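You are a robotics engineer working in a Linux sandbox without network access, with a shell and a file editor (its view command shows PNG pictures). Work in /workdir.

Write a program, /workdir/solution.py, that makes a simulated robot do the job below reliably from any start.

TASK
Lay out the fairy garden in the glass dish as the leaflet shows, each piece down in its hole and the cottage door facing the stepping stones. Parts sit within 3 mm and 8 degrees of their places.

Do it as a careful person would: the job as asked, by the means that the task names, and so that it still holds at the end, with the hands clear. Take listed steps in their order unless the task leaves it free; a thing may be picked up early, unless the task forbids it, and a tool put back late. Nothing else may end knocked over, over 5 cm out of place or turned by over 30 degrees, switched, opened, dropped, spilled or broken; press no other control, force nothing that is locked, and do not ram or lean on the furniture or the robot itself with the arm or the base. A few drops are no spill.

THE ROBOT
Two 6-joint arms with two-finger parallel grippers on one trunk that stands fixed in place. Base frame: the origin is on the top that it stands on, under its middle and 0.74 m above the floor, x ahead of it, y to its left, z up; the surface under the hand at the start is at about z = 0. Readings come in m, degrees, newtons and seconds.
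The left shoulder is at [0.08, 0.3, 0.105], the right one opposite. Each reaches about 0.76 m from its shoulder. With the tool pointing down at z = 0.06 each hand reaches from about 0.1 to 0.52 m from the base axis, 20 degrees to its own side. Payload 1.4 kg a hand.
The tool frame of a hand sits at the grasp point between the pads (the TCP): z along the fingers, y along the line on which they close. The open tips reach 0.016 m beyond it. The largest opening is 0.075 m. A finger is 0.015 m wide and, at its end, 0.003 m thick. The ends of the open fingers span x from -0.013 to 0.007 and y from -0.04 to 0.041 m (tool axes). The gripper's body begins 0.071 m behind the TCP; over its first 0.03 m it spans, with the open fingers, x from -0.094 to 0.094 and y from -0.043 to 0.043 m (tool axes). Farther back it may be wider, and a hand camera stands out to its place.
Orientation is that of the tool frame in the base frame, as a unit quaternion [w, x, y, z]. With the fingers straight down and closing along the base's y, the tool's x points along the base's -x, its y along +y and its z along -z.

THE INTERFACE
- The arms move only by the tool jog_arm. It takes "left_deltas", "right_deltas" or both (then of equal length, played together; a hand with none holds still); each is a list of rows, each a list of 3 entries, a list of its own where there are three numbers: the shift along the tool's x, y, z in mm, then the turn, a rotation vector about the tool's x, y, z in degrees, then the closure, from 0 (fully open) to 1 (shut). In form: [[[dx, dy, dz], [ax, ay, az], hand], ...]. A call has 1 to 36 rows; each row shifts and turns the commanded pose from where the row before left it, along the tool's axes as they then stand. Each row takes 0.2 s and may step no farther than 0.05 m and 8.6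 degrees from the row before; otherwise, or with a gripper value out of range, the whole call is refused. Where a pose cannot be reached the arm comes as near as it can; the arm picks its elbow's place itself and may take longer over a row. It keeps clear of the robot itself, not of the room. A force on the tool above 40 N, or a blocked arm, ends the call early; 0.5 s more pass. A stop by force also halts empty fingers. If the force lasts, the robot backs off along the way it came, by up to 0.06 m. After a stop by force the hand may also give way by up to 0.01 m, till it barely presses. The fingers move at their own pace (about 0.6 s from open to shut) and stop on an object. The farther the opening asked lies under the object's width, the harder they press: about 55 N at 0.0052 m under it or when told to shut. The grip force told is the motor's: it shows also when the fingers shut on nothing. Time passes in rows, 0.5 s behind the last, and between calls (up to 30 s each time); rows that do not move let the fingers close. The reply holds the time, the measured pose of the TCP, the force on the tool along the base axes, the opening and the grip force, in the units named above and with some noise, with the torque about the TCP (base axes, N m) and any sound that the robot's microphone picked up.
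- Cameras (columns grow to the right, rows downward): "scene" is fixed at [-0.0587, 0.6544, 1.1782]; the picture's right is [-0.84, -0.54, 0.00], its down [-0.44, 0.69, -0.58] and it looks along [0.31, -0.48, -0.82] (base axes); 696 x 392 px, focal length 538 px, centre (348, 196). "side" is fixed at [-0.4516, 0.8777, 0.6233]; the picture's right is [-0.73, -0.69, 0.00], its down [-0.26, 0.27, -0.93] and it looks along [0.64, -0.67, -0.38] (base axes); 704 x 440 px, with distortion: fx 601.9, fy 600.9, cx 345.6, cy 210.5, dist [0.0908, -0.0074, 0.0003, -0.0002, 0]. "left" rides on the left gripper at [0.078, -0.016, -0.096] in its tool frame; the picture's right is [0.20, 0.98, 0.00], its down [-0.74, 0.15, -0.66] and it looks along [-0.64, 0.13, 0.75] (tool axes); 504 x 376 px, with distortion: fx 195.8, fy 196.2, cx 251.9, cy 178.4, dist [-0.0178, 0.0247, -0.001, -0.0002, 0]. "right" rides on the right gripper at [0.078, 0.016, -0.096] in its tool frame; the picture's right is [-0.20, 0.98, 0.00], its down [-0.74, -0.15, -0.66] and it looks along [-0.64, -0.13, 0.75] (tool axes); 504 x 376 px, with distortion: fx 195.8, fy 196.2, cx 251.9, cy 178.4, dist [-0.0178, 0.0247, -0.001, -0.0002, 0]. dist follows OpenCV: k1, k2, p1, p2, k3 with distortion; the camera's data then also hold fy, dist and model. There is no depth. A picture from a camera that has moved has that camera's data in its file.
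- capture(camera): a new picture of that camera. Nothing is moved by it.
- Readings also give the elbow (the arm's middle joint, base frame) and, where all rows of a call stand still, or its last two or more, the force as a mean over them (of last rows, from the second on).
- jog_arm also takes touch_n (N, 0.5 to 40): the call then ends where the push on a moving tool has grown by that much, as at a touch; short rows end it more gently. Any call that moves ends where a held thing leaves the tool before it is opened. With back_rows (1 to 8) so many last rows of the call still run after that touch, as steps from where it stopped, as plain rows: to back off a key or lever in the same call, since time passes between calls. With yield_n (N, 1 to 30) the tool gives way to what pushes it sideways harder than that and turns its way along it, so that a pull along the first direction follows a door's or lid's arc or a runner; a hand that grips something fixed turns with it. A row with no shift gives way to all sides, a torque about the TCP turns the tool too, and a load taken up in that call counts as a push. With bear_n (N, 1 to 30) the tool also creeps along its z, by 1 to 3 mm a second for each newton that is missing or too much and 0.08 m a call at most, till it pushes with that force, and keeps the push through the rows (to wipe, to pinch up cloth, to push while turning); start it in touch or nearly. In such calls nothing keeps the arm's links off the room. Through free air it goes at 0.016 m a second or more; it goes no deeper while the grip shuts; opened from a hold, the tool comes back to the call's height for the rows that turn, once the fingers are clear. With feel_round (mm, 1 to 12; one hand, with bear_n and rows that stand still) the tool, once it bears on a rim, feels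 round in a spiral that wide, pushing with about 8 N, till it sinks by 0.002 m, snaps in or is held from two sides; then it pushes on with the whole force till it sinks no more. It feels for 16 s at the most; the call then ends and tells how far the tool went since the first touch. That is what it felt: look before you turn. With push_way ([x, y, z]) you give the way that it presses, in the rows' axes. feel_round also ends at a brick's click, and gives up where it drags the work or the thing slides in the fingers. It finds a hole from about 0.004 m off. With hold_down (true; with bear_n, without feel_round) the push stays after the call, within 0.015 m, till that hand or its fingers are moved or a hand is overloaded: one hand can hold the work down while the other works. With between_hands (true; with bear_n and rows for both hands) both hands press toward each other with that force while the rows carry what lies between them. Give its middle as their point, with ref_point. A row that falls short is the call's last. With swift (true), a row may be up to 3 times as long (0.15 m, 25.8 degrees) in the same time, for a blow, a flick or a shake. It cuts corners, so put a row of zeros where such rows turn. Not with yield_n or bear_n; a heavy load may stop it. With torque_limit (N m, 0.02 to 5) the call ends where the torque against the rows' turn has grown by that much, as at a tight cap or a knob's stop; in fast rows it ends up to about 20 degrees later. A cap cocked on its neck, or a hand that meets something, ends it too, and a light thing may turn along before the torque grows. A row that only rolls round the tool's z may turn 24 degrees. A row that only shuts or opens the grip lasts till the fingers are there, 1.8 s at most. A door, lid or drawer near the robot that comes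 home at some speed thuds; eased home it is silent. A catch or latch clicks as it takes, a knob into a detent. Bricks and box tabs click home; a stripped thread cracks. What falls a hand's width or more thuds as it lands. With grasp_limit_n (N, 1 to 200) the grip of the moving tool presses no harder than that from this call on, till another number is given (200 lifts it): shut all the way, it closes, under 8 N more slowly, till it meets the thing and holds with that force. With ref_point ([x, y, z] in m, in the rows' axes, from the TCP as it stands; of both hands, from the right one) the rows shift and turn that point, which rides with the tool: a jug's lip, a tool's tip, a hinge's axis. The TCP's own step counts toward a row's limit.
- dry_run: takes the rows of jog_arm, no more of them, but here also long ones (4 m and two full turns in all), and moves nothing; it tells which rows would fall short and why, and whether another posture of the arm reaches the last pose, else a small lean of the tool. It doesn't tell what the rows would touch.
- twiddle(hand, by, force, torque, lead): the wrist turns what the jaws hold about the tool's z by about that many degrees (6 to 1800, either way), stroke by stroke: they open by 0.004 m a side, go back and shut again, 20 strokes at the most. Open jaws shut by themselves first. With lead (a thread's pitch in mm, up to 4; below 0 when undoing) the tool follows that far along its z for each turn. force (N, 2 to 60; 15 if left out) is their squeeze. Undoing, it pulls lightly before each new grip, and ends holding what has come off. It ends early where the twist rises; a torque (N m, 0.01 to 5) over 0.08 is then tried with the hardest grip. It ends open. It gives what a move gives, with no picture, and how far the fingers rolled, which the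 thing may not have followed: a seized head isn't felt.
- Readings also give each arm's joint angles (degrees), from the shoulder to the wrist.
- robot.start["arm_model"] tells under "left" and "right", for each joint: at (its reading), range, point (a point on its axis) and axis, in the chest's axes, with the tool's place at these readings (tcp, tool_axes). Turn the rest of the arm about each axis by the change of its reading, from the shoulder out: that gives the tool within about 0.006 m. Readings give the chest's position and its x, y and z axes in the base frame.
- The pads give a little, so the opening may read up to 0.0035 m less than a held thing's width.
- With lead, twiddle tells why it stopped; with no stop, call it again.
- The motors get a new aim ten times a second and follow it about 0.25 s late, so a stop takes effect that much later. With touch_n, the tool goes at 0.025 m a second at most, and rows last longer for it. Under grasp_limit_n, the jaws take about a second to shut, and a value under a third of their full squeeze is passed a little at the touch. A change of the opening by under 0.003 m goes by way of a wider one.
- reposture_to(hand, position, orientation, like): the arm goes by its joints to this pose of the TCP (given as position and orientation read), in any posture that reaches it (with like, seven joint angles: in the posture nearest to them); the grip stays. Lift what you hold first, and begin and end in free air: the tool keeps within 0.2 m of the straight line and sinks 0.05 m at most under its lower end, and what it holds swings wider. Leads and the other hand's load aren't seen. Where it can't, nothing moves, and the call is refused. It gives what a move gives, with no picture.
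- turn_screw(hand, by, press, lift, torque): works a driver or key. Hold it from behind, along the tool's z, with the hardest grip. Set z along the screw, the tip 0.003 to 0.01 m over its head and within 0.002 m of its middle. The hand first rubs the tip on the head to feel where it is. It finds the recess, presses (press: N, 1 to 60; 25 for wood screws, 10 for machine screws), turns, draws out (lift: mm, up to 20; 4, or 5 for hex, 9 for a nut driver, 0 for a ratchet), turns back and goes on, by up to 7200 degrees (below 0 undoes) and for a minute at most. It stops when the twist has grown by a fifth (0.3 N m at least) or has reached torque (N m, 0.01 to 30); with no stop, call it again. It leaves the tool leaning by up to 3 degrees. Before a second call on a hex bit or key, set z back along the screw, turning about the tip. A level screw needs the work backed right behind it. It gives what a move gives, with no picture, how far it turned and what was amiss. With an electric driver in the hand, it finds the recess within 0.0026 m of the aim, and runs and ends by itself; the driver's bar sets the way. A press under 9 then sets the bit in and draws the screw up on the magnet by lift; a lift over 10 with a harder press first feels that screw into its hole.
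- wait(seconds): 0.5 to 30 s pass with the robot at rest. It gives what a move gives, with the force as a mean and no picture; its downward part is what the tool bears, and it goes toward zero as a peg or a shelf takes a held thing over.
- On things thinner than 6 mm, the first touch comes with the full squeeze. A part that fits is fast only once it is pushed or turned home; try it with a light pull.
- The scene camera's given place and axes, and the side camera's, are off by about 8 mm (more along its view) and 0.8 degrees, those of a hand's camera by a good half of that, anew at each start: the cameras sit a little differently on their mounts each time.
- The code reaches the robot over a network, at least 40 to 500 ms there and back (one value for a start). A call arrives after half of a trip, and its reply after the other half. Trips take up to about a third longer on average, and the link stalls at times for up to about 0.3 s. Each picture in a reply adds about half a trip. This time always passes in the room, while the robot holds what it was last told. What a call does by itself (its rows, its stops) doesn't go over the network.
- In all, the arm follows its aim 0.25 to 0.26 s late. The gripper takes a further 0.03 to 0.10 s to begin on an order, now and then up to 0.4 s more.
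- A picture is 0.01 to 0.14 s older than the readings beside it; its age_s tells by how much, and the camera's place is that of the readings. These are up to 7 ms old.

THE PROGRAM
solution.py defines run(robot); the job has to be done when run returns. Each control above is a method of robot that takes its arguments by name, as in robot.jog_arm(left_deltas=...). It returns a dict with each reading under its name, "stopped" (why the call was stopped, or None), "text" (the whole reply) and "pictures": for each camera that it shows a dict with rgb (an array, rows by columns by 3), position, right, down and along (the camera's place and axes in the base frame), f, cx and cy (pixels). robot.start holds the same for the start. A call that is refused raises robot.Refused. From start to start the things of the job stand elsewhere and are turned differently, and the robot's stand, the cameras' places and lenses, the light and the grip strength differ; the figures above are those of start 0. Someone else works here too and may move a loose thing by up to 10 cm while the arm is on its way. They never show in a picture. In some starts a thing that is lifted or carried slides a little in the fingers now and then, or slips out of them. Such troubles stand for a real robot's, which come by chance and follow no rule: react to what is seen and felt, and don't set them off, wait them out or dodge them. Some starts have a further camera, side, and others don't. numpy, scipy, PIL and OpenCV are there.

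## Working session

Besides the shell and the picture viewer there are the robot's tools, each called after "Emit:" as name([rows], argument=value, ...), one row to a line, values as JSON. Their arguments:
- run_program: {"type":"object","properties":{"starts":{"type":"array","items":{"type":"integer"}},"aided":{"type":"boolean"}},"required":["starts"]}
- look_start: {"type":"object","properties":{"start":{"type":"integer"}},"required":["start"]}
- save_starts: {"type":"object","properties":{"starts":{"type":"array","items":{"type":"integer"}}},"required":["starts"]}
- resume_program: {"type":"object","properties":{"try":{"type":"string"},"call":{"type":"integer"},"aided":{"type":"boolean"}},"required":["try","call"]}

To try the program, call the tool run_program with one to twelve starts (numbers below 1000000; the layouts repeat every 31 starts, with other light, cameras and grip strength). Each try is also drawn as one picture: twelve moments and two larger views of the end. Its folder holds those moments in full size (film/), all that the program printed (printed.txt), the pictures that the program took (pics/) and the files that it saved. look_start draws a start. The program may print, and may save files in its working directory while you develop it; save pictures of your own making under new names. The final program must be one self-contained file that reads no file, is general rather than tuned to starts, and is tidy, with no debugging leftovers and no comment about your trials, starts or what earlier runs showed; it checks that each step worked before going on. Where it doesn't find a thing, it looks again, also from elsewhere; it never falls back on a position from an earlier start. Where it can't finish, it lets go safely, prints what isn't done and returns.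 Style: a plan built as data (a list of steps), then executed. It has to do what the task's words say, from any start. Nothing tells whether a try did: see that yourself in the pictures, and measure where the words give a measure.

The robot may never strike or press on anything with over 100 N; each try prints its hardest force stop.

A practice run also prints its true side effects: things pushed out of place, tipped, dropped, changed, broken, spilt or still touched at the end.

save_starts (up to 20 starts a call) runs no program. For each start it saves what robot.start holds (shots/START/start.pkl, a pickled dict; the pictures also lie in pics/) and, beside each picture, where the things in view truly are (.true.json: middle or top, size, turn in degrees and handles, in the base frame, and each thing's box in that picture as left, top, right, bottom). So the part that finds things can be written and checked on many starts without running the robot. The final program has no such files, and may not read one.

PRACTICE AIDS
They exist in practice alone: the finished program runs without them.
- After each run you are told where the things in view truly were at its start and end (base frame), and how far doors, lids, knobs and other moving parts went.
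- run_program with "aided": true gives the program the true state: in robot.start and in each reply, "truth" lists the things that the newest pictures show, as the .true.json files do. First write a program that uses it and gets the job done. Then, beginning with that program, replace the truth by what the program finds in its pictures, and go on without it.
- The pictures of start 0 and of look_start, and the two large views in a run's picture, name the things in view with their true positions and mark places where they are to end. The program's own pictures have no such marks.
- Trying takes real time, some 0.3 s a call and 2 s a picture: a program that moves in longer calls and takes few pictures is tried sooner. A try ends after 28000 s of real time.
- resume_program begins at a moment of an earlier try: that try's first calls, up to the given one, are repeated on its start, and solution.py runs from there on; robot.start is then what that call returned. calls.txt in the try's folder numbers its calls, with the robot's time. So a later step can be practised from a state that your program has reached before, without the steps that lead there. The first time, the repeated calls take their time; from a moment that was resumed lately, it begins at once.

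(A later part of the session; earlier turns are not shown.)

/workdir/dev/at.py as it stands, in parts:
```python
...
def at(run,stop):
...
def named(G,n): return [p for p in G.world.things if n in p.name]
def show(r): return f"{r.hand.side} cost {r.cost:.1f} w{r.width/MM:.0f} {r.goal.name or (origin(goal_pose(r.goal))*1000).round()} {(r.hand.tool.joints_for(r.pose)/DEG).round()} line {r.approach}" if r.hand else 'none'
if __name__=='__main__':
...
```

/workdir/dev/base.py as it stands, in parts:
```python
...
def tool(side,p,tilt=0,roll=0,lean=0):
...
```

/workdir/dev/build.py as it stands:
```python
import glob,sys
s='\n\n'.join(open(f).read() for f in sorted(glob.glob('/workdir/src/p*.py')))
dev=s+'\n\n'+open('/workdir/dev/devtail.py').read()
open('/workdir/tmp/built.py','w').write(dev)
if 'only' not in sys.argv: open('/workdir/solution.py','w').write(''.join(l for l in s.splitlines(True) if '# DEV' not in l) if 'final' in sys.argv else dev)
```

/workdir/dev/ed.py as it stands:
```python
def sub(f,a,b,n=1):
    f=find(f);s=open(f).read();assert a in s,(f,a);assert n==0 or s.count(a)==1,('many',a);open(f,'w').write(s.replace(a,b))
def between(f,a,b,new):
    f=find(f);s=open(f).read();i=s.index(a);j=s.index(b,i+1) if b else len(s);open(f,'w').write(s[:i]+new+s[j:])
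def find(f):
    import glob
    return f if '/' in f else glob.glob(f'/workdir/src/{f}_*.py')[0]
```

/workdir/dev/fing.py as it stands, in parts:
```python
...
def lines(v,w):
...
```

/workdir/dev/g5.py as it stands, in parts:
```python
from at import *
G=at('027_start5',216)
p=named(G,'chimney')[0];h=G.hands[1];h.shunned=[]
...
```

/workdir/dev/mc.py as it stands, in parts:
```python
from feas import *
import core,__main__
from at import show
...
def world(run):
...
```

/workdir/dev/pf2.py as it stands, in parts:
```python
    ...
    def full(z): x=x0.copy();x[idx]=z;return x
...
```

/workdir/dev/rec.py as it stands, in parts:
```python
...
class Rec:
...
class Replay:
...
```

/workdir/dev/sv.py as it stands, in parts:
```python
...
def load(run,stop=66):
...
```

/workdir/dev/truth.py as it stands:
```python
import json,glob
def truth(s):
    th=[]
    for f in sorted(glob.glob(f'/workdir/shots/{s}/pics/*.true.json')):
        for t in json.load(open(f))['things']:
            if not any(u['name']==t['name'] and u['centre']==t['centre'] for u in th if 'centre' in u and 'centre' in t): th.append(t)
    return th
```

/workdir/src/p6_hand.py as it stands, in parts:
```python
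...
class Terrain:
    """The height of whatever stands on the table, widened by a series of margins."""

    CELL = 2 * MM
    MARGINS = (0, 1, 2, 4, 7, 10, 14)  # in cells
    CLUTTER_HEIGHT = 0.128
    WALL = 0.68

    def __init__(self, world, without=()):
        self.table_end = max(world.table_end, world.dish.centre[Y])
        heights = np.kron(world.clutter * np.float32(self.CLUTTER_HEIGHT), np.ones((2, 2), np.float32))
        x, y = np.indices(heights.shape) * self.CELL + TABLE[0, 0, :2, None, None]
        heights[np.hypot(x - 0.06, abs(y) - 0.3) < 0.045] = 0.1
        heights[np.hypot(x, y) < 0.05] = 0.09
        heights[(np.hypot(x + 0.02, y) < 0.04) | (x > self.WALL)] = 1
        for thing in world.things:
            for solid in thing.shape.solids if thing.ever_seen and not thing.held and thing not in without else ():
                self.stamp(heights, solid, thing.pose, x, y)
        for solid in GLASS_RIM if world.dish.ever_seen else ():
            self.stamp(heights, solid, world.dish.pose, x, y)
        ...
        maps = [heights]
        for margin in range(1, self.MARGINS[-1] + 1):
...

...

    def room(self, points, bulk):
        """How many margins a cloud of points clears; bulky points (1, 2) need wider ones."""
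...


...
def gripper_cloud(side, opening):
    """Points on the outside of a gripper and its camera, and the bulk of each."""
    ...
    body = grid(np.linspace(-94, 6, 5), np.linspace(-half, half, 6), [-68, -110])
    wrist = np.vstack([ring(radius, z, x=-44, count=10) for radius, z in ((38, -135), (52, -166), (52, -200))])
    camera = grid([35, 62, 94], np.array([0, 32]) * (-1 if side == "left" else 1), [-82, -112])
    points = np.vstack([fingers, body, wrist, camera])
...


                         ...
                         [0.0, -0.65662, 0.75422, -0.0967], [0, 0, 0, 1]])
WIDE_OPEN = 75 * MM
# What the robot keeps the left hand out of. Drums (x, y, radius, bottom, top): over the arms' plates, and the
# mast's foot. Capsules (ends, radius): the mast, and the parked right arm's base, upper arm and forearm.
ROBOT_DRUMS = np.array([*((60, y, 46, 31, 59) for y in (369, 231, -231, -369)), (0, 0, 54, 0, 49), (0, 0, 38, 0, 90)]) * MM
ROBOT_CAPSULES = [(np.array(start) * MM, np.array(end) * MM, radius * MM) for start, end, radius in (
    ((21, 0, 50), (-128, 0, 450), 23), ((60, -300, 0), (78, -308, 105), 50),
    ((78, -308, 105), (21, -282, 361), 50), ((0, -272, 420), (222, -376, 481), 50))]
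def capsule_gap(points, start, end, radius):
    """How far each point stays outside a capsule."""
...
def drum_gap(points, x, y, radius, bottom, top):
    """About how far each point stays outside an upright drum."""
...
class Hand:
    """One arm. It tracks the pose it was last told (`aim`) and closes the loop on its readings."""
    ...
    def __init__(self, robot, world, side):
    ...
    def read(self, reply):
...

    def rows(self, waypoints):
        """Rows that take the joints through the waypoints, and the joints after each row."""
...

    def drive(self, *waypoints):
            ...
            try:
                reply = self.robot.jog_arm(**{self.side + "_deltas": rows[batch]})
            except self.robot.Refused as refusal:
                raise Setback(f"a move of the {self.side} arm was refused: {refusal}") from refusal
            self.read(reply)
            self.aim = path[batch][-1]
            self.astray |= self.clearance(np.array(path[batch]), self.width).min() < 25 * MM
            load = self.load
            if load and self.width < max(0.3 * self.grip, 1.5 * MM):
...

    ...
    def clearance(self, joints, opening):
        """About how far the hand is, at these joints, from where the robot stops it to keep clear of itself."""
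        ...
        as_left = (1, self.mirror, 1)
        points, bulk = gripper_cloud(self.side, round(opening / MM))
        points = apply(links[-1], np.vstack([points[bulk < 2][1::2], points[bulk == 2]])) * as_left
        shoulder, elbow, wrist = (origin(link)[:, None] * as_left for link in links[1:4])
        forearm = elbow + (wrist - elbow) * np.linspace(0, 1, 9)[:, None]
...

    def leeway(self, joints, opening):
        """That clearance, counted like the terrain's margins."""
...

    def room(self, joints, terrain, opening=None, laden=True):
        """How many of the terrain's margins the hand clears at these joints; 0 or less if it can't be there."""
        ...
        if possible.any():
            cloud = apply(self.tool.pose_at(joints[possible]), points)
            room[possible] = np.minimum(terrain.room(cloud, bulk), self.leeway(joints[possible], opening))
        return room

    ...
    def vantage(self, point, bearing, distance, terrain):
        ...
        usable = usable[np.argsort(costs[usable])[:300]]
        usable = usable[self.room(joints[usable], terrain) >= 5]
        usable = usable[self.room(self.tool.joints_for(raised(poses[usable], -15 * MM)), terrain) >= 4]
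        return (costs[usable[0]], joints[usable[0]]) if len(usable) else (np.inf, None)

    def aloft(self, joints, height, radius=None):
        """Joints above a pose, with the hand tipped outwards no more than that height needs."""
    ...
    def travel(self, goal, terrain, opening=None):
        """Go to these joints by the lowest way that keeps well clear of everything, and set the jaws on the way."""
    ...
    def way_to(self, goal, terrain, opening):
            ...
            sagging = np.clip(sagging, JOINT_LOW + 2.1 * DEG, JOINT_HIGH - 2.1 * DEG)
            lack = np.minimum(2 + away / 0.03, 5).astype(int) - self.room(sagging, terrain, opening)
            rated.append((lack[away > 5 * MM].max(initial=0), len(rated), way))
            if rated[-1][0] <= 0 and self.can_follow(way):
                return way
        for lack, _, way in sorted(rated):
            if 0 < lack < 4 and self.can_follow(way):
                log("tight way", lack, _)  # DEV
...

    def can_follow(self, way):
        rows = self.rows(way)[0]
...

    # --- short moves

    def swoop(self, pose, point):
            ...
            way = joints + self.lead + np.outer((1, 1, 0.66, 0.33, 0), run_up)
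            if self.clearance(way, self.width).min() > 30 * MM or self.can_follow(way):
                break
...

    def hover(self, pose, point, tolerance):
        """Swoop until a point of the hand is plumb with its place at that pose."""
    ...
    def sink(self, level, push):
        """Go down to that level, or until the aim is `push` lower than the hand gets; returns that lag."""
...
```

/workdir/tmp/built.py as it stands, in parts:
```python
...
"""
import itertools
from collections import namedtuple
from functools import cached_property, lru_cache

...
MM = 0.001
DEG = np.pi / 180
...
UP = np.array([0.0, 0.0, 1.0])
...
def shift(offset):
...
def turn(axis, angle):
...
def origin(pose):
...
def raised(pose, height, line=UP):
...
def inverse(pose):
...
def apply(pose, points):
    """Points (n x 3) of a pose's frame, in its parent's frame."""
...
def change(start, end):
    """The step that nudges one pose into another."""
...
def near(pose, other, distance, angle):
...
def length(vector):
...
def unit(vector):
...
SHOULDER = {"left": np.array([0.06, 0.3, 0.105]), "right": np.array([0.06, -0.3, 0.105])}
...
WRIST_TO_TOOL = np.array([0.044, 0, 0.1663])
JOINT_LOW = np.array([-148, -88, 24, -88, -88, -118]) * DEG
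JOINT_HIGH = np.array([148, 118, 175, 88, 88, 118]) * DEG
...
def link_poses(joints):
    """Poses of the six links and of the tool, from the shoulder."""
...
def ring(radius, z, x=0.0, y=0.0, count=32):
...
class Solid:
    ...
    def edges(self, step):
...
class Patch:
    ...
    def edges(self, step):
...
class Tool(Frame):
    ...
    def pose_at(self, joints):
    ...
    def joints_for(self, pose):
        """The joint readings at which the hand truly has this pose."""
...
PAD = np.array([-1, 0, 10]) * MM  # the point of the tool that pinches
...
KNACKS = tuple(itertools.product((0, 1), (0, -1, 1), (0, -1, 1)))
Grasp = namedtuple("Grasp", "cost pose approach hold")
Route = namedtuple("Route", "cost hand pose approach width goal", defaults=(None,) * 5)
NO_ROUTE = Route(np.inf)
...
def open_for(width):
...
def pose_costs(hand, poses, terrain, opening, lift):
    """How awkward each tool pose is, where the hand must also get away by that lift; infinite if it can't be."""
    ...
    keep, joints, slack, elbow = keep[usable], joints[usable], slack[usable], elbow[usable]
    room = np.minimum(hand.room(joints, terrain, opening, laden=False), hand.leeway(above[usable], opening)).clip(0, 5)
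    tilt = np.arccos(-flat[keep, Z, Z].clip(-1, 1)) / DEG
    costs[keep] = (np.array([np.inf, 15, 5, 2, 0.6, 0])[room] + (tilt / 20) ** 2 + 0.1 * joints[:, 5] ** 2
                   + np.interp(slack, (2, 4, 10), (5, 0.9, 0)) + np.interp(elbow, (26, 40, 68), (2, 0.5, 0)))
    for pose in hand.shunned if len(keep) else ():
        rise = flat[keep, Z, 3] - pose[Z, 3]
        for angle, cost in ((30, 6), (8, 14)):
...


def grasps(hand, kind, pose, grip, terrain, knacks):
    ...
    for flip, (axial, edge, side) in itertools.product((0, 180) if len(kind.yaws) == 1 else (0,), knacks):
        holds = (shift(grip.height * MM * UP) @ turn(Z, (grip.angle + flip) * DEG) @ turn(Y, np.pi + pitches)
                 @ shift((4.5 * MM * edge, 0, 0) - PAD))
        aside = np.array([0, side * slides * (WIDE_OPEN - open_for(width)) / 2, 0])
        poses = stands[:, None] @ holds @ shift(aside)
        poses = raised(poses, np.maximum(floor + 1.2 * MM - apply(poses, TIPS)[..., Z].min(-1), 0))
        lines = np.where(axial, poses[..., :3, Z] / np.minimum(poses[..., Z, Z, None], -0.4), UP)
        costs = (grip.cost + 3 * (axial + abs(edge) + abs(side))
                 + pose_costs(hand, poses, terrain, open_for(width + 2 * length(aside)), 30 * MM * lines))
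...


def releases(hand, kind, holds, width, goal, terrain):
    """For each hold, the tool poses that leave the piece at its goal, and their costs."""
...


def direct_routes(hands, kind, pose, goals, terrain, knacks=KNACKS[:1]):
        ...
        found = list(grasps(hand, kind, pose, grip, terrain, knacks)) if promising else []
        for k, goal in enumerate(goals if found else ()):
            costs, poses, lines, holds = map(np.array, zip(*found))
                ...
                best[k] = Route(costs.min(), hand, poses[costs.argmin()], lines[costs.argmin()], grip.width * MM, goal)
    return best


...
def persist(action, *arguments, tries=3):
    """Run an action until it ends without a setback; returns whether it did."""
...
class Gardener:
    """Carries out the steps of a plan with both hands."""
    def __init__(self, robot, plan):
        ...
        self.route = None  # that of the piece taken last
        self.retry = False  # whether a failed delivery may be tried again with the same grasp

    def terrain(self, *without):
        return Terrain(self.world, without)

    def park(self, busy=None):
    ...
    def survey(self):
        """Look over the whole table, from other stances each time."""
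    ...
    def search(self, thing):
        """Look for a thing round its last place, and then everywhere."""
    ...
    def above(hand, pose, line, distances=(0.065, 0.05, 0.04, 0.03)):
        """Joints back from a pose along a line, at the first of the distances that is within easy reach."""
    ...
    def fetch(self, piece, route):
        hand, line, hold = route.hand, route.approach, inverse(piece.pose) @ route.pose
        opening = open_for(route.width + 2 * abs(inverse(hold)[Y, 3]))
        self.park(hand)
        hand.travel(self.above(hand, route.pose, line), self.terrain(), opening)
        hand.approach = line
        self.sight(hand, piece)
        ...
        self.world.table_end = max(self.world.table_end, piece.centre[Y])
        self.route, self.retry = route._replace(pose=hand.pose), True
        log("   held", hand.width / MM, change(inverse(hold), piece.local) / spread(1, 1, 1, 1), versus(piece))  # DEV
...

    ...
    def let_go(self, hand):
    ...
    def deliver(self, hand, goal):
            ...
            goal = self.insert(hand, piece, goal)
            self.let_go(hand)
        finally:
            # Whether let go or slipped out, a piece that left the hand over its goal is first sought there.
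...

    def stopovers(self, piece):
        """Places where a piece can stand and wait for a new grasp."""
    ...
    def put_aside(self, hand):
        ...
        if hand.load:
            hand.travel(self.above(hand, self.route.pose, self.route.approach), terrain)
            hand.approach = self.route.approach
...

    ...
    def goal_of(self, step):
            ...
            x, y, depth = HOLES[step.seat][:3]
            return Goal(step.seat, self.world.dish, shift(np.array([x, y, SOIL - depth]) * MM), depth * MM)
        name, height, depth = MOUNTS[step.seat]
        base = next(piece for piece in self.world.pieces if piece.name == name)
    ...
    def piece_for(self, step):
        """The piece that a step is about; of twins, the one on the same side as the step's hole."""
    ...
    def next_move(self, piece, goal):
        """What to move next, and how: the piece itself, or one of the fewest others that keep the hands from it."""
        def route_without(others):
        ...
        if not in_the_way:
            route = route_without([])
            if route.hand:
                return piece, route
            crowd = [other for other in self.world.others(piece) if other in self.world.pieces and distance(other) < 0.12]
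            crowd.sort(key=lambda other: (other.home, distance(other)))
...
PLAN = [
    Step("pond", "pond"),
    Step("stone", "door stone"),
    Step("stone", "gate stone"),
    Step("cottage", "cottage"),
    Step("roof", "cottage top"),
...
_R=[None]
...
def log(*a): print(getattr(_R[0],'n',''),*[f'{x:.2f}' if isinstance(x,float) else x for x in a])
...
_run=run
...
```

View /workdir/tmp/a.png

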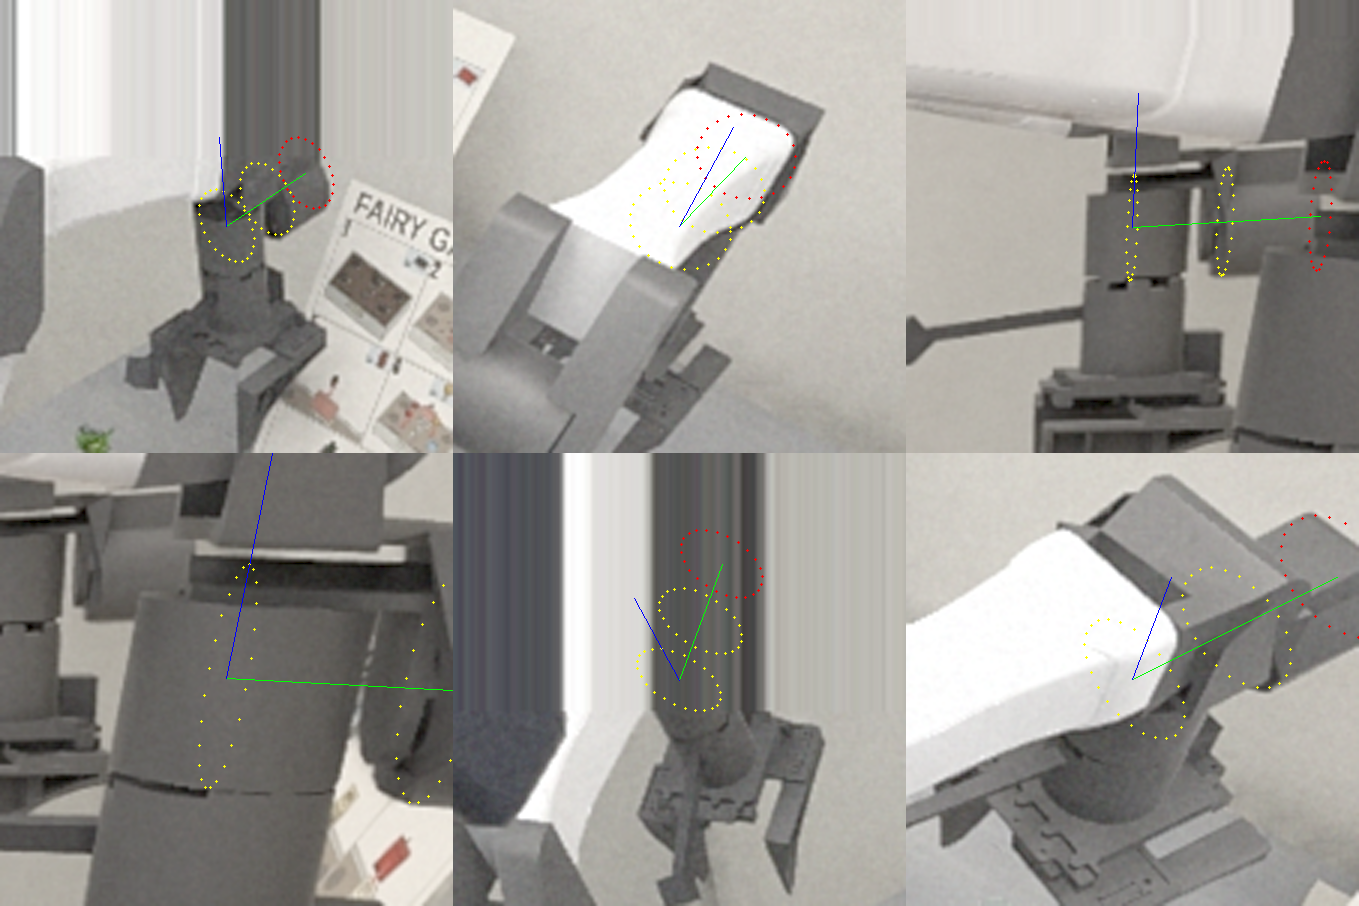

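```bash
cd /workdir/dev; cat > dr.py <<'E'
# collect dry-run verdicts per row from runs -> tmp/dr_RUN.pkl
from core import *
import types,io,contextlib,os,re
from rec import *
for run in sys.argv[1:]:
    m=sys.modules['used']=types.ModuleType('used');exec(compile(open(f'/workdir/runs/{run}/used.py').read(),'used','exec'),m.__dict__)
    R=Replay(run,400);m._R[0]=R;got=[];cf=m.Hand.can_follow
    def f(s,way):
        r=cf(s,way);rows,path=s.rows(way)
        if len(rows)<=36:
            k=re.search(s.side+r' hand would fall short: row ([\d, ]+) \(row \d+: (.*?); short by ([\d.]+)',R.last['text'])
            bad=[int(x) for x in k[1].split(',')] if k else []
            for i,j in enumerate(path):
                if not bad or i+1<=bad[0]: got.append((s.side,j,max(s.opening,s.width),float(k[3]) if i+1 in bad else 0,R.n))
        return r
    m.Hand.can_follow=f
    try:
        with contextlib.redirect_stdout(io.StringIO()): m._run(R)
    except End: pass
    pickle.dump(got,open(f'/workdir/tmp/dr_{run}.pkl','wb'))
E
(python dr.py 029_start5 029_start28 & python dr.py 027_start5 029_start13; wait)
cat > dr2.py <<'E'
from core import *
def parts(side,j,op):
    links=[shift(SHOULDER[side])@l for l in link_poses(j[None])];m=(1,1 if side=='left' else -1,1)
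    loc=gripper_cloud(side,round(op/MM))[0];P=apply(links[-1],loc)*m
    sh,el,wr=(origin(l)[:,None]*m for l in links[1:4])
    o={}
    for n,g in (('base',capsule_gap(P,SHOULDER['left']*(1,1,0),sh,.05)),('up',capsule_gap(P,sh,el,.042)),('drum',np.min([drum_gap(P,*d) for d in ROBOT_DRUMS],0)),('caps',np.min([capsule_gap(P,*c) for c in ROBOT_CAPSULES],0))):
        if g.min()<.03: o[n]=f'{g.min()*1000:.0f}@{(loc[g.argmin()]*1000).round().astype(int).tolist()}={(P[0,g.argmin()]*1000).round().astype(int).tolist()}'.replace(' ','')
    return ' '.join(k+' '+v for k,v in o.items())
if __name__=='__main__':
  for f in sorted(glob.glob('/workdir/tmp/dr_*.pkl')):
    print(f);last=-9
    for side,j,op,s,n in pickle.load(open(f,'rb')):
        if s and n>last+2: print(n,side[0],s,round(op*1000),parts(side,j,op));last=n
E
python dr2.py
```

```text
/workdir/tmp/dr_027_start5.pkl
221 r 0.01 31 base 4@[7,36,-44]=[125,335,96] up -4@[94,32,-82]=[54,339,160] drum 2@[7,15,16]=[107,358,40]
226 r 0.006 31 base 7@[6,33,-34]=[128,321,73] up -4@[94,32,-112]=[110,330,188] drum 5@[7,18,16]=[107,347,34]
231 r 0.007 31 base -5@[6,50,-68]=[121,314,119] up 1@[62,32,-82]=[78,343,150] drum -0@[7,15,16]=[104,357,40]
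236 r 0.003 31 base 7@[7,36,-44]=[131,325,92] up -2@[94,32,-112]=[87,339,193] drum 6@[7,15,16]=[109,354,39]
241 r 0.006 31 base -3@[6,50,-68]=[127,305,107] up 0@[62,32,-82]=[95,338,146] drum 1@[7,18,16]=[103,351,34]
246 r 0.009 31 base 4@[62,32,-82]=[85,338,150] up -4@[94,32,-82]=[54,338,160] drum 3@[7,15,16]=[108,359,40]
251 r 0.005 31 base -4@[6,50,-68]=[122,315,119] up 0@[62,32,-82]=[78,342,150] drum 0@[7,15,16]=[105,357,40]
256 r 0.005 31 base 6@[6,33,-34]=[127,320,73] up -4@[94,32,-112]=[109,330,188] drum 5@[7,18,16]=[106,347,34]
262 r 0.009 31 base -2@[7,36,-44]=[118,335,98] up -4@[62,32,-82]=[72,339,148] drum -0@[7,15,16]=[105,359,41]
268 r 0.003 31 base 2@[7,36,-44]=[128,309,86] up -5@[94,32,-112]=[107,326,193] drum 7@[7,18,16]=[107,344,38]
273 r 0.003 31 base 11@[62,32,-82]=[104,336,151] up -5@[94,32,-82]=[76,341,166] drum 6@[7,15,16]=[111,355,39]
278 r 0.008 31 base -2@[7,36,-44]=[117,335,98] up -4@[62,32,-82]=[72,340,148] drum -0@[7,15,16]=[105,359,41]
/workdir/tmp/dr_029_start13.pkl
223 l 0.003 69 drum -1@[-43,-48,-24]=[85,-194,54] caps 22@[-94,-60,-110]=[102,-240,142]
/workdir/tmp/dr_029_start28.pkl
/workdir/tmp/dr_029_start5.pkl
309 r 0.006 75 base 3@[7,58,-44]=[125,329,86] up 12@[7,58,-44]=[125,329,86] drum -3@[7,37,16]=[100,356,34]
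316 r 0.006 75 base 2@[7,58,-44]=[123,328,86] up 11@[7,58,-44]=[123,328,86] drum -3@[7,37,16]=[99,356,34]
323 r 0.007 75 base -2@[7,60,-54]=[120,329,97] up 6@[7,60,-54]=[120,329,97] drum -2@[6,38,12]=[102,357,36]
331 r 0.006 75 base 1@[7,58,-44]=[123,327,86] up 10@[7,58,-44]=[123,327,86] drum -3@[7,37,16]=[99,356,34]
338 r 0.003 75 base 1@[7,58,-44]=[124,322,83] up 11@[7,58,-44]=[124,322,83] drum -3@[7,37,16]=[100,354,34]
345 r 0.005 75 base 1@[7,58,-44]=[122,327,86] up 10@[7,58,-44]=[122,327,86] drum -3@[7,37,16]=[99,356,34]
```

```bash
cd /workdir/dev && python - <<'E'
from ed import *
sub('p6','''        points, bulk = gripper_cloud(self.side, round(opening / MM))
        points = apply(links[-1], np.vstack([points[bulk < 2][1::2], points[bulk == 2]])) * as_left
''','''        points = apply(links[-1], gripper_cloud(self.side, round(opening / MM))[0]) * as_left
''')
sub('p6','''            cloud = apply(self.tool.pose_at(joints[possible]), points)
            room[possible] = np.minimum(terrain.room(cloud, bulk), self.leeway(joints[possible], opening))
''','''            joints = joints[possible]
            poses = self.tool.pose_at(joints)
            wrists = poses @ shift(-WRIST_TO_TOOL) @ turn(Z, -joints[:, 5]) @ turn(X, -joints[:, 4])
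            room[possible] = np.min([terrain.room(apply(poses, points), bulk), self.leeway(joints, opening),
                                     terrain.room(apply(wrists, WRIST_MOTOR), np.full(len(WRIST_MOTOR), 2))], 0)
''')
sub('p6','''WIDE_OPEN = 75 * MM
''','''WIDE_OPEN = 75 * MM
WRIST_MOTOR = apply(turn(Y, -90 * DEG), np.vstack([ring(30, along, count=8) for along in (45, 75, 104)])) * MM
''')
sub('p6','''    wrist = np.vstack([ring(radius, z, x=-44, count=10) for radius, z in ((38, -135), (52, -166), (52, -200))])
''','''    wrist = np.vstack([ring(36, z, x=-44, count=8) for z in (-140, -190)])
''')
sub('p6','''    CLUTTER_HEIGHT = 0.128
''','''    CLUTTER_HEIGHTS = np.float32([0, 0.05, 0.128])  # none, at its edge, within it
''')
sub('p6','''        heights = np.kron(world.clutter * np.float32(self.CLUTTER_HEIGHT), np.ones((2, 2), np.float32))
''','''        clutter = np.kron(world.clutter, np.ones((2, 2), np.uint8))
        heights = self.CLUTTER_HEIGHTS[clutter + cv2.erode(clutter, np.ones((9, 9)))]
''')
E
python g5.py; sed -i "s/027_start5',216/029_start5',295/" g5.py; python g5.py | head -8
```

```text
none 4.802396535873413
5.7 tilt 10 [ 3.5  0.  10. ] [0. 0. 1.] [-122.  -10.  139.   50.  -10.  108.] [7.18 7.2  7.76 7.95]
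5.8 tilt 10 [-1. -0. 10.] [0. 0. 1.] [-121.   -9.  139.   50.  -10.  109.] [3.41 4.16 4.47 4.73]
5.9 tilt 15 [-1.  0. 10.] [0. 0. 1.] [-125.  -10.  141.   48.  -15.  106.] [2.82 2.88 3.   3.21]
8.6 tilt 10 [ 3.5  0.  10. ] [-0.12  0.13  1.  ] [-122.  -10.  139.   50.  -10.  108.] [ 7.18  8.24 10.33 13.12]
8.8 tilt 15 [ 3.5  0.  10. ] [0. 0. 1.] [-126.   -4.  137.   51.  -15.   92.] [2.34 3.27 3.57 3.95]
8.8 tilt 10 [-1. -0. 10.] [-0.12  0.13  1.  ] [-121.   -9.  139.   50.  -10.  109.] [3.41 5.14 7.05 9.81]
left cost 9.1 w14 roof peg [-121.   -9.  139.   50.  -10.  109.] line [0. 0. 1.] 1.107908010482788
False [ 0.27 -0.38  0.02] 89.46728998463664
right cost 88.3 w44 [ 221. -168.   18.] [  7.  -7. 141.  46.  22. -88.] line [0. 0. 1.] 1.6965062618255615
none 4.951189279556274
5.7 tilt 10 [ 3.5  0.0 10.0] [0.0 0.0 1.0] [-122.0  -10.0  139.0   50.0  -10.0  108.0] [7.3 7.3 7.7 7.9]
5.8 tilt 10 [-1.0 -0.0 10.0] [0.0 0.0 1.0] [-121.0   -9.0  139.0   50.0  -10.0  109.0] [3.5 4.2 4.5 4.7]
5.9 tilt 15 [-1.0  0.0 10.0] [0.0 0.0 1.0] [-125.0  -10.0  141.0   48.0  -15.0  106.0] [2.8 2.9 3.0 3.2]
8.6 tilt 10 [ 3.5  0.0 10.0] [-0.1  0.1  1.0] [-122.0  -10.0  139.0   50.0  -10.0  108.0] [ 7.3  8.3 10.3 13.1]
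8.8 tilt 15 [ 3.5  0.0 10.0] [0.0 0.0 1.0] [-127.0   -4.0  137.0   51.0  -15.0   92.0] [2.5 3.3 3.6 3.9]
8.8 tilt 10 [-1.0 -0.0 10.0] [-0.1  0.1  1.0] [-121.0   -9.0  139.0   50.0  -10.0  109.0] [3.5 5.2 7.0 9.8]
left cost 9.2 w14 roof peg [-121.0   -9.0  139.0   50.0  -10.0  109.0] line [0.0 0.0 1.0] 1.186347246170044
```

```bash
cd /workdir/dev && cat > g6.py <<'E'
from at import *
G=at('029_start5',295)
p=named(G,'chimney')[0];h=G.hands[1];h.shunned=[]
T=G.terrain(p)
for height,e,aside in ((14,4.5,22),(14,7,22),(17,6,22),(17,6,16)):
 op=31+2*aside
 for pitch in (10,15,20,25,30,35):
  out=[]
  for yaw in (-12,-6,0,6,12,18,24):
    pose=shift(origin(p.pose))@turn(Z,yaw*DEG)@shift(height*MM*UP)@turn(Y,np.pi+pitch*DEG)@shift(-PAD+(-e*MM,-aside*MM,0))
    j=h.tool.joints_for(pose[None])
    pts,bulk=gripper_cloud(h.side,op);w=pose@shift(-WRIST_TO_TOOL)@turn(Z,-j[0,5])@turn(X,-j[0,4])
    c=h.clearance(j,op*MM)[0]*1000;t=T.room(apply(pose,pts),bulk);m=T.room(apply(w,WRIST_MOTOR),np.full(24,2))
    out.append(f'{yaw}:T{t}M{m}c{c:.0f}'.ljust(14))
  print(height,e,aside,pitch,' '.join(out))
E
python g6.py
```

```text
14 4.5 22 10 -12:T-2M1c-4   -6:T-2M2c-2    0:T0M2c-6      6:T2M3c-10     12:T2M4c-13    18:T1M5c-17    24:T0M5c-19   
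14 4.5 22 15 -12:T-2M-1c-4  -6:T-2M-1c1    0:T0M2c-0      6:T2M4c-5      12:T3M4c-9     18:T2M4c-13    24:T1M4c-16   
14 4.5 22 20 -12:T-2M-1c-2  -6:T-2M2c1     0:T-2M0c2      6:T1M0c0       12:T3M-1c-4    18:T3M2c-9     24:T2M3c-13   
14 4.5 22 25 -12:T-2M0c1    -6:T-2M-2c3    0:T-2M-2c3     6:T1M-2c2      12:T2M-2c0     18:T4M1c-5     24:T3M1c-9    
14 4.5 22 30 -12:T-2M-2c3   -6:T-2M-2c5    0:T-2M-2c5     6:T0M-2c4      12:T2M-2c3     18:T3M-2c-1    24:T4M-2c-5   
14 4.5 22 35 -12:T-2M-2c2   -6:T-2M-2c6    0:T-2M-2c6     6:T0M-2c5      12:T2M-2c4     18:T3M-2c2     24:T3M-1c-2   
14 7 22 10 -12:T-2M1c-4   -6:T-2M2c1     0:T0M2c-4      6:T2M3c-8      12:T2M4c-12    18:T2M5c-15    24:T1M5c-18   
14 7 22 15 -12:T-2M-2c-3  -6:T-2M-1c0    0:T0M2c2       6:T2M3c-3      12:T3M3c-7     18:T2M3c-11    24:T2M4c-15   
14 7 22 20 -12:T-2M0c-1   -6:T-2M1c2     0:T-2M0c4      6:T1M-1c2      12:T3M-1c-2    18:T3M2c-7     24:T3M3c-12   
14 7 22 25 -12:T-2M-1c2   -6:T-2M-2c4    0:T-2M-2c5     6:T1M-2c5      12:T2M-1c2     18:T4M0c-3     24:T3M1c-8    
14 7 22 30 -12:T-2M-2c3   -6:T-2M-2c7    0:T-2M-2c7     6:T0M-2c6      12:T2M-2c5     18:T3M-2c1     24:T4M-2c-4   
14 7 22 35 -12:T-2M-2c3   -6:T-2M-2c6    0:T-2M-2c8     6:T1M-2c7      12:T2M-2c6     18:T3M-2c3     24:T3M-2c-1   
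17 6 22 10 -12:T-2M1c-4   -6:T-2M2c-1    0:T0M3c-5      6:T2M3c-9      12:T2M4c-13    18:T2M5c-16    24:T1M5c-19   
17 6 22 15 -12:T-2M0c-3   -6:T-2M1c1     0:T0M2c0       6:T2M3c-4      12:T3M4c-9     18:T2M3c-13    24:T2M4c-16   
17 6 22 20 -12:T-2M0c-1   -6:T-2M1c2     0:T-1M0c1      6:T1M0c1       12:T3M1c-4     18:T3M2c-8     24:T2M3c-13   
17 6 22 25 -12:T-2M0c3    -6:T-2M-2c3    0:T-2M-2c2     6:T1M-2c2      12:T2M-2c1     18:T4M1c-4     24:T3M2c-9    
17 6 22 30 -12:T-2M-2c3   -6:T-2M-2c4    0:T-2M-2c3     6:T1M-2c3      12:T2M-2c3     18:T4M-2c-0    24:T4M-2c-5   
17 6 22 35 -12:T-2M-2c3   -6:T-2M-2c5    0:T-2M-2c5     6:T0M-2c5      12:T2M-2c4     18:T3M-2c2     24:T4M-2c-2   
17 6 16 10 -12:T-2M2c-9   -6:T0M3c-4     0:T3M3c-5      6:T3M4c-9      12:T2M5c-13    18:T2M5c-16    24:T1M5c-19   
17 6 16 15 -12:T-2M0c-8   -6:T-1M2c-4    0:T2M4c-0      6:T3M4c-4      12:T3M4c-8     18:T2M4c-12    24:T2M5c-16   
17 6 16 20 -12:T-2M1c-6   -6:T-1M1c-3    0:T1M1c-0      6:T3M0c1       12:T4M1c-4     18:T3M3c-8     24:T2M4c-13   
17 6 16 25 -12:T-2M-1c-2  -6:T-2M-2c-1   0:T1M-2c1      6:T3M-2c2      12:T4M1c1      18:T4M1c-4     24:T3M1c-9    
17 6 16 30 -12:T-2M-2c-2  -6:T-2M-2c2    0:T1M-2c3      6:T3M-2c3      12:T4M-2c3     18:T4M-2c-0    24:T4M0c-5    
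17 6 16 35 -12:T-2M-2c-3  -6:T-2M-2c1    0:T1M-2c4      6:T3M-2c5      12:T4M-2c4     18:T4M-2c2     24:T4M1c-2    
```

```bash
cd /workdir/dev && sed -i 's/^for height,e,aside in .*/for height,e,aside,lean in ((14,6,0,12),(14,6,0,16),(14,6,8,8),(14,6,14,0)):/; s/@shift(-PAD+(-e/@turn(X,-lean*DEG)@shift(-PAD+(-e/; s/print(height,e,aside,/print(aside,lean,/; s/(10,15,20,25,30,35)/(10,15,20,25)/; s/(-12,-6,0,6,12,18,24)/(-18,-12,-6,0,6,12,18)/' g6.py && python g6.py
```

```text
0 12 10 -18:T-2M-2c-12 -12:T-2M-2c-8  -6:T0M-2c-3    0:T3M-2c-1     6:T3M-1c-4     12:T3M2c-7     18:T3M4c-10   
0 12 15 -18:T-2M-2c-10 -12:T-2M-2c-6  -6:T-1M-2c-3   0:T3M-2c1      6:T4M2c-0      12:T4M2c-3     18:T4M2c-6    
0 12 20 -18:T-2M-2c-6  -12:T-2M-2c-4  -6:T-1M-2c-1   0:T3M1c1       6:T4M0c1       12:T4M0c1      18:T4M-1c-2   
0 12 25 -18:T-2M-2c-5  -12:T-2M-2c-0  -6:T0M-2c1     0:T0M-2c3      6:T0M-2c3      12:T0M-2c2     18:T0M-2c2    
0 16 10 -18:T-2M-2c-7  -12:T-2M-2c-2  -6:T-2M-2c-1   0:T1M-2c-2     6:T3M-2c-2     12:T4M-2c-3    18:T3M2c-6    
0 16 15 -18:T-2M-2c-4  -12:T-2M-2c-1  -6:T-2M-2c1    0:T0M-2c0      6:T0M-2c-1     12:T0M1c-1     18:T0M2c-2    
0 16 20 -18:T-2M-2c-1  -12:T-2M-2c2   -6:T-2M-2c2    0:T0M-2c2      6:T0M0c1       12:T0M-2c0     18:T0M-2c0    
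0 16 25 -18:T-2M-2c-0  -12:T-2M-2c3   -6:T-2M-2c3    0:T0M-2c3      6:T0M-2c2      12:T0M-2c1     18:T0M-2c1    
8 8 10 -18:T-2M-2c-11 -12:T-2M-2c-6  -6:T0M-2c-1    0:T2M-1c-1     6:T2M1c-2      12:T3M3c-5     18:T3M4c-8    
8 8 15 -18:T-2M-2c-9  -12:T-2M-2c-5  -6:T-1M-2c-1   0:T0M-1c1      6:T0M3c0       12:T0M3c-1     18:T0M2c-4    
8 8 20 -18:T-2M-2c-5  -12:T-2M-2c-3  -6:T-1M-2c-0   0:T0M1c2       6:T0M0c2       12:T0M0c1      18:T0M0c-0    
8 8 25 -18:T-2M-2c-4  -12:T-2M-2c1   -6:T-2M-2c2    0:T0M-2c4      6:T0M-2c3      12:T0M-2c3     18:T0M-2c2    
14 0 10 -18:T-2M0c-16  -12:T-2M2c-12  -6:T1M2c-7     0:T2M3c-4      6:T2M4c-9      12:T2M5c-12    18:T2M5c-16   
14 0 15 -18:T-2M-2c-14 -12:T-2M-2c-11 -6:T1M2c-7     0:T2M3c-3      6:T3M3c-4      12:T3M4c-8     18:T2M4c-12   
14 0 20 -18:T-2M-2c-11 -12:T-2M1c-8   -6:T-2M1c-6    0:T2M1c-3      6:T3M0c0       12:T3M2c-3     18:T3M3c-8    
14 0 25 -18:T-2M-1c-9  -12:T-2M-2c-5  -6:T-2M-2c-3   0:T2M-2c-2     6:T3M-2c0      12:T3M-1c2     18:T3M0c-3    
```

```bash
cd /workdir/dev && python - <<'E'
from ed import *
sub('p6','''    """The height of whatever stands on the table, widened by a series of margins."""
''','''    """The height of whatever stands on the table, widened by a series of margins.

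    Other people's things count as tall all over or, for `tight` spots, only away from their edges.
    """
''')
sub('p6','''    CLUTTER_HEIGHTS = np.float32([0, 0.05, 0.128])  # none, at its edge, within it
''','''    CLUTTER_HEIGHTS = np.float32([0, 0.04, 0.128])
''')
sub('p6','def __init__(self, world, without=()):','def __init__(self, world, without=(), tight=False):')
sub('p6','cv2.erode(clutter, np.ones((9, 9)))','cv2.erode(clutter, None, iterations=7 * tight)')
sub('p7','''        holds = (shift(grip.height * MM * UP) @ turn(Z, (grip.angle + flip) * DEG) @ turn(Y, np.pi + pitches)
                 @ shift((4.5 * MM * edge, 0, 0) - PAD))
''','''        pinches = PAD + np.outer(4.5 * edge + 2.8 * abs(edge) * np.sin(2 * pitches), (MM, 0, 0))
        holds = shift(grip.height * MM * UP) @ turn(Z, (grip.angle + flip) * DEG) @ turn(Y, np.pi + pitches) @ shift(-pinches)
''')
sub('p8','''        self.retry = False  # whether a failed''','''        self.tight = False  # whether the piece at hand can only be had from close to other things
        self.retry = False  # whether a failed''')
sub('p8','return Terrain(self.world, without)','return Terrain(self.world, without, self.tight)')
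sub('p8','''            route = route_without([])
            if route.hand:
                return piece, route
''','''            self.tight = False
            route = route_without([])
            if route.cost > 20:
                self.tight = True
                bolder = route_without([])
                self.tight = bolder.cost + 5 < route.cost
                route = bolder if self.tight else route
            if route.hand:
                return piece, route
''')
E
cat > g5.py <<'E'
from at import *
st=[s for s in PLAN if s.piece=='chimney'][0]
for d in ((0,0),(-3,-5),(-6,0),(-6,-8),(2,-8),(0,3)):
  G=at('029_start5',295)
  p=named(G,'chimney')[0];h=G.hands[1];h.shunned=[]
  p.local=shift((d[0]*MM,d[1]*MM,0))@turn(Z,0)@p.local@turn(Z,d[0])
  t=time.time()
  try: q,g=G.next_move(p,G.goal_of(st))
  except Setback: print(d,'none');continue
  o=origin(inverse(g.pose)@p.pose@shift(.014*UP))
  js=h.tool.joints_for(raised(g.pose,np.array([0,.007,.02,.04]),unit(g.approach)))
  print(d,G.tight,show(g),o*1000,h.clearance(js,open_for(.014+2*abs(o[1])))*1000,round(time.time()-t))
E
python g5.py
```

```text
(0, 0) True right cost 34.5 w14 roof peg [-36. -15. 146.  59.   9. -34.] line [ 0.27 -0.01  1.  ] [ 4.9 22.  10. ] [1.66 1.02 1.5  4.91] 11
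(-3, -5) True right cost 37.6 w14 [220. -70.   0.] [-28. -11. 146.  59.  13. -38.] line [0.36 0.06 1.  ] [ 5.3 22.  10. ] [-1.65 -1.91 -1.2   2.04] 11
(-6, 0) True right cost 37.6 w14 [220. -70.   0.] [-35. -10. 145.  60.  12. -32.] line [ 0.36 -0.01  1.  ] [ 5.3 22.  10. ] [-1.41 -1.86 -1.31  1.72] 11
(-6, -8) none
(2, -8) False right cost 30.7 w14 roof peg [ -7.   7. 145.  63.  19. -24.] line [0.78 0.31 1.  ] [-1.  0. 10.] [-0.5  -0.08  1.19  4.36] 10
(0, 3) True right cost 27.2 w14 roof peg [-34. -11. 145.  61.  11. -31.] line [ 0.36 -0.01  1.  ] [-1. 22. 10.] [-1.24 -0.81 -1.52  2.59] 10
```

```bash
cd /workdir/dev && grep -h DRY ../runs/02[79]*/out.txt | cut -c1-130 | awk '{print length($0), $0}' | grep -E 'row ([0-9]+, ){6}' | head -5; python - <<'E'
from ed import *
between('p6','    def rows(self, waypoints):','            try:\n                reply = self.robot.jog_arm','''    def path(self, waypoints):
        """The joints at the aim and after each of the rows that lead through the waypoints."""
        path = [self.aim]
        for goal in np.clip(waypoints, JOINT_LOW + 0.3 * DEG, JOINT_HIGH - 0.3 * DEG):
            for count in itertools.count(1):
                joints = np.linspace(path[-1], goal, count + 1)
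                poses = link_poses(joints)[-1]
                if near(poses[:-1], poses[1:], self.ROW_SHIFT, self.ROW_TURN).all():
                    break
            path += list(joints[1:])
        return np.array(path)

    def rows(self, path, opening):
        poses = link_poses(path)[-1]
        closure = float(np.clip(1 - opening / WIDE_OPEN, 0, 1))
        return {self.side + "_deltas": [[(step[3:] / MM).tolist(), (step[:3] / DEG).tolist(), closure]
                                        for step in change(np.eye(4), inverse(poses[:-1]) @ poses[1:])]}

    def drive(self, *waypoints):
        path = self.path(waypoints)
        for first in range(0, len(path) - 1, self.ROWS):
            batch = path[first:first + self.ROWS + 1]
''')
sub('p6','self.robot.jog_arm(**{self.side + "_deltas": rows[batch]})','self.robot.jog_arm(**self.rows(batch, self.opening))')
sub('p6','''            self.aim = path[batch][-1]
            self.astray |= self.clearance(np.array(path[batch]), self.width).min() < 25 * MM
''','''            self.aim = batch[-1]
            self.astray |= self.clearance(batch[1:], self.width).min() < 25 * MM
''')
between('p6','    def can_follow','    # --- short moves','''    def can_follow(self, way, opening, last=ROWS):
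        """Whether the robot would let the hand go through the last so many rows of a way."""
        path = self.path(way)
        if len(path) > self.ROWS:
            path = np.vstack([path[np.linspace(0, len(path) - 9, self.ROWS - 8).astype(int)], path[-8:]])
        verdict = self.robot.dry_run(**self.rows(path, opening))["text"]
        short = re.search(self.side + r" hand would fall short([^(\\n]*)", verdict)
        if short: log("DRY", len(path) - 1, verdict[:160])  # DEV
        return not short or max(map(int, re.findall(r"\\d+", short[1])), default=len(path)) < len(path) - last

    def admits(self, pose, line, opening):
        """Whether the robot lets the hand come to a pose along a line, with a little to spare all round."""
        poses = np.vstack([raised(pose, np.array([40, 20, 0]) * MM, unit(line)), shift(ring(1.5 * MM, 0, count=4)) @ pose])
        joints = self.tool.joints_for(poses) + self.LEAD
        return (self.clearance(joints, opening).min() > 10 * MM
                or self.can_follow([self.aloft(self.aim, 0.18), self.aloft(joints[0], 0.18), *joints], opening, len(joints)))

''')
sub('p6','<= 0 and self.can_follow(way)','<= 0 and self.can_follow(way, opening)')
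sub('p6','< 4 and self.can_follow(way)','< 4 and self.can_follow(way, opening)')
sub('p6','or self.can_follow(way):','or self.can_follow(way, self.width):')
sub('p1','import itertools\n','import itertools\nimport re\n')
between('p6','    def leeway','    def room','')
sub('p6','''            room[possible] = np.min([terrain.room(apply(poses, points), bulk), self.leeway(joints, opening),
                                     terrain.room(apply(wrists, WRIST_MOTOR), np.full(len(WRIST_MOTOR), 2))], 0)
''','''            room[possible] = np.minimum(terrain.room(apply(poses, points), bulk),
                                        terrain.room(apply(wrists, WRIST_MOTOR), np.full(len(WRIST_MOTOR), 2)))
''')
sub('p6','''        usable = usable[self.room(joints[usable], terrain) >= 5]
''','''        usable = usable[(self.room(joints[usable], terrain) >= 5) & (self.clearance(joints[usable], self.width) > 14 * MM)]
''')
sub('p6','''            lack = np.minimum(2 + away / 0.03, 5).astype(int) - self.room(sagging, terrain, opening)
''','''            leeway = 3 + self.clearance(joints, opening) // (5 * MM)
            lack = np.minimum(2 + away // 0.03, 5) - np.minimum(self.room(sagging, terrain, opening), leeway)
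''')
sub('p7','''    room = np.minimum(hand.room(joints, terrain, opening, laden=False), hand.leeway(above[usable], opening)).clip(0, 5)
''','''    room = hand.room(joints, terrain, opening, laden=False).clip(0, 5)
    leeway = np.minimum(hand.clearance(joints, opening), hand.clearance(above[usable], opening)) / MM
''')
sub('p7','''np.interp(elbow, (26, 40, 68), (2, 0.5, 0)))
''','''np.interp(elbow, (26, 40, 68), (2, 0.5, 0))
                   + np.interp(leeway, (-8, 0, 6, 14), (14, 6, 1.5, 0), left=np.inf))
''')
sub('p7','"cost pose approach hold")','"cost pose approach opening hold")')
sub('p7','''        poses = stands[:, None] @ holds @ shift(aside)
''','''        opening = open_for(width + 2 * length(aside))
        poses = stands[:, None] @ holds @ shift(aside)
''')
between('p7','        costs = (grip.cost + 3 *','def releases','''        costs = grip.cost + 3 * (axial + abs(edge) + abs(side)) + pose_costs(hand, poses, terrain, opening, 30 * MM * lines)
        for k, ranking in enumerate(costs.T.argsort()[:, :2]):
            for best in ranking[np.isfinite(costs[ranking, k])]:
                hold = inverse(stands[best]) @ poses[best, k] @ shift(-aside)
                yield Grasp(costs[best, k], poses[best, k], lines[best, k], opening, hold)


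''')
between('p7','        for k, goal in enumerate(goals if found','    return best','''        admitted = lru_cache(lambda i: hand.admits(found[i].pose, found[i].approach, found[i].opening))
        for k, goal in enumerate(goals if found else ()):
            holds = np.array([grasp.hold for grasp in found])
            costs = [grasp.cost for grasp in found] + releases(hand, kind, holds, grip.width * MM, goal, terrain)[1].min(0)
            for i in costs.argsort()[:60]:
                if costs[i] < best[k].cost and admitted(i):
                    best[k] = Route(costs[i], hand, found[i], grip.width * MM, goal)
''')
sub('p7','"cost hand pose approach width goal", defaults=(None,) * 5','"cost hand grasp width goal", defaults=(None,) * 4')
sub('p8','''        hand, line, hold = route.hand, route.approach, inverse(piece.pose) @ route.pose
        opening = open_for(route.width + 2 * abs(inverse(hold)[Y, 3]))
        self.park(hand)
        hand.travel(self.above(hand, route.pose, line), self.terrain(), opening)
''','''        hand, line, hold = route.hand, route.grasp.approach, inverse(piece.pose) @ route.grasp.pose
        self.park(hand)
        hand.travel(self.above(hand, route.grasp.pose, line), self.terrain(), route.grasp.opening)
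''')
sub('p8','route._replace(pose=hand.pose), True','route._replace(grasp=route.grasp._replace(pose=hand.pose)), True')
between('p8','            hand.travel(self.above(hand, self.route.pose','            self.let_go(hand)\n            piece.known','''            pose, line = self.route.grasp.pose, self.route.grasp.approach
            hand.travel(self.above(hand, pose, line), terrain)
            hand.approach = line
            hand.hover(raised(pose, 12 * MM, line), PAD, 2 * MM)
            hand.sink(pose[Z, 3], 6 * MM)
''')
sub('p8','route.pose','route.grasp.pose',0)
sub('/workdir/dev/at.py','r.pose)/DEG).round()} line {r.approach}','r.grasp.pose)/DEG).round()} line {r.grasp.approach}')
sub('/workdir/dev/mc.py','ro.pose','ro.grasp.pose')
E
cat feas.py | head -30
```

```text
from sv import *
from truth import truth
class R: pass
SE=[('pond','pond'),('stone','door stone'),('stone','gate stone'),('cottage','cottage'),('roof',0),('chimney',1),('yellow toadstool','right toadstool'),('red toadstool','left toadstool'),('red toadstool','front toadstool'),('fern','left fern'),('fern','right fern'),('moss','moss'),('fence','left fence'),('fence','right fence')]
def setup(s):
    r=R();r.start=pickle.load(open(f'/workdir/shots/{s}/start.pkl','rb'));W=World(NAMES);H=[Hand(r,W,h) for h in SHOULDER];tr=truth(s);t0=time.time()
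    F=[t for t in tr if t['name']=='picket fence']
    for th in W.things:
        c=[u for u in tr if u['name']==TN.get(th.name,th.name)]
        if c: u=c[0];tr.remove(u);T=shift(u['centre'])@turn(Z,u['yaw']*DEG)@turn(Y,u['tilt']*DEG)@shift(-th.shape.centre);th.put(raised(T,u['foot_top_z'][0]-apply(T,th.shape.corners)[:,2].min()),np.zeros(6))
    if len(F)==2:
        a,b=sorted([np.array(f['centre']) for f in F],key=lambda c:-c[1]);d=unit(b-a);W.holder.put(shift((a-.05*d)*(1,1,0))@turn(Z,np.arctan2(d[1],d[0])),np.zeros(6))
    g=[t for t in tr if t['name']=='glass tube'];o=[];done={}
    if g: c=g[0]['centre'];W.leaflets[0].put(shift([c[0]+.103,c[1]+.497,0]),np.zeros(6));W.clutter|=(abs(TABLE[...,0]-c[0])<.035)&(TABLE[...,1]<c[1]+.025)
    return r,W,H
def plan_all(r,W,H,s):
    t0=time.time();G=Gardener(r,PLAN);G.world=W;G.hands=H;o=[]
    for st in PLAN:
        p,goal=G.piece_for(st),G.goal_of(st);txt=p.name[:3]+':'
        if not p.known: o.append(txt+'?');p.put(goal.local,np.zeros(6),goal.base,goal);continue
        for k in range(6):
            try: q,ro=G.next_move(p,goal)
            except Setback: txt+='FAIL';break
            txt+=(q.name[:3] if q is not p else '')+f"{ro.hand.side[0]}{np.arccos(-ro.pose[2,2]*.99999)/DEG:.0f}"+(f"w{ro.width/MM:.0f}" if abs(ro.width/MM-q.kind.grips[0].width)>.1 else '')+f"({ro.cost:.0f})"+"A"*int(length(ro.approach)>1.01);q.put(goal_pose(ro.goal),np.zeros(6))
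            if ro.goal is goal: break
        p.put(goal.local,np.zeros(6),goal.base,goal)
        if k or 'FAIL' in txt or ro.cost>5: o.append(txt)
    print(s,round(time.time()-t0),'s',' '.join(o),flush=True)
if __name__=='__main__':
  for s in sys.argv[1:]:
```

```bash
cd /workdir/dev && sed -i "s/^class R: pass/class R:\n    def dry_run(s,**k): return {'text':''}/; s/ro\.pose/ro.grasp.pose/; s/ro\.approach/ro.grasp.approach/" feas.py && python - <<'E'
from ed import *
sub('/workdir/dev/at.py','''    return G
''','''    for h in G.hands: h.robot=types.SimpleNamespace(dry_run=lambda **k:{'text':''})
    G.tight=False
    return G
''')
E
sed -i 's/g\.pose/g.grasp.pose/g; s/g\.approach/g.grasp.approach/' g5.py; python g5.py; python build.py only
cat > one.py <<'E'
def run(robot):
    from rec import Rec
    import shutil
    so=sys.stdout;sys.stdout=open('out.txt','w',buffering=1);_R[0]=Rec(robot);shutil.copy('/workdir/tmp/built.py','used.py')
    G=Gardener(_R[0],PLAN);G.survey();p=G.piece_for(PLAN[5])
    goal=G.stopovers(p)[0];n=0
    while n<5 and length((p.centre-origin(goal.local))[:2])>.02: persist(G.advance,p,goal,tries=1);n+=1
    sys.stdout=so
E
cat ../tmp/built.py one.py > ../solution.py
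```

```text
Traceback (most recent call last):
  File "/workdir/dev/g5.py", line 4, in <module>
    G=at('029_start5',295)
  File "/workdir/dev/at.py", line 17, in at
    sys.modules['used']=core;G=pickle.load(open(f,'rb'));W0=World([s.piece for s in PLAN])
                               ~~~~~~~~~~~^^^^^^^^^^^^^^
TypeError: Route.__new__() takes from 2 to 6 positional arguments but 7 were given
```

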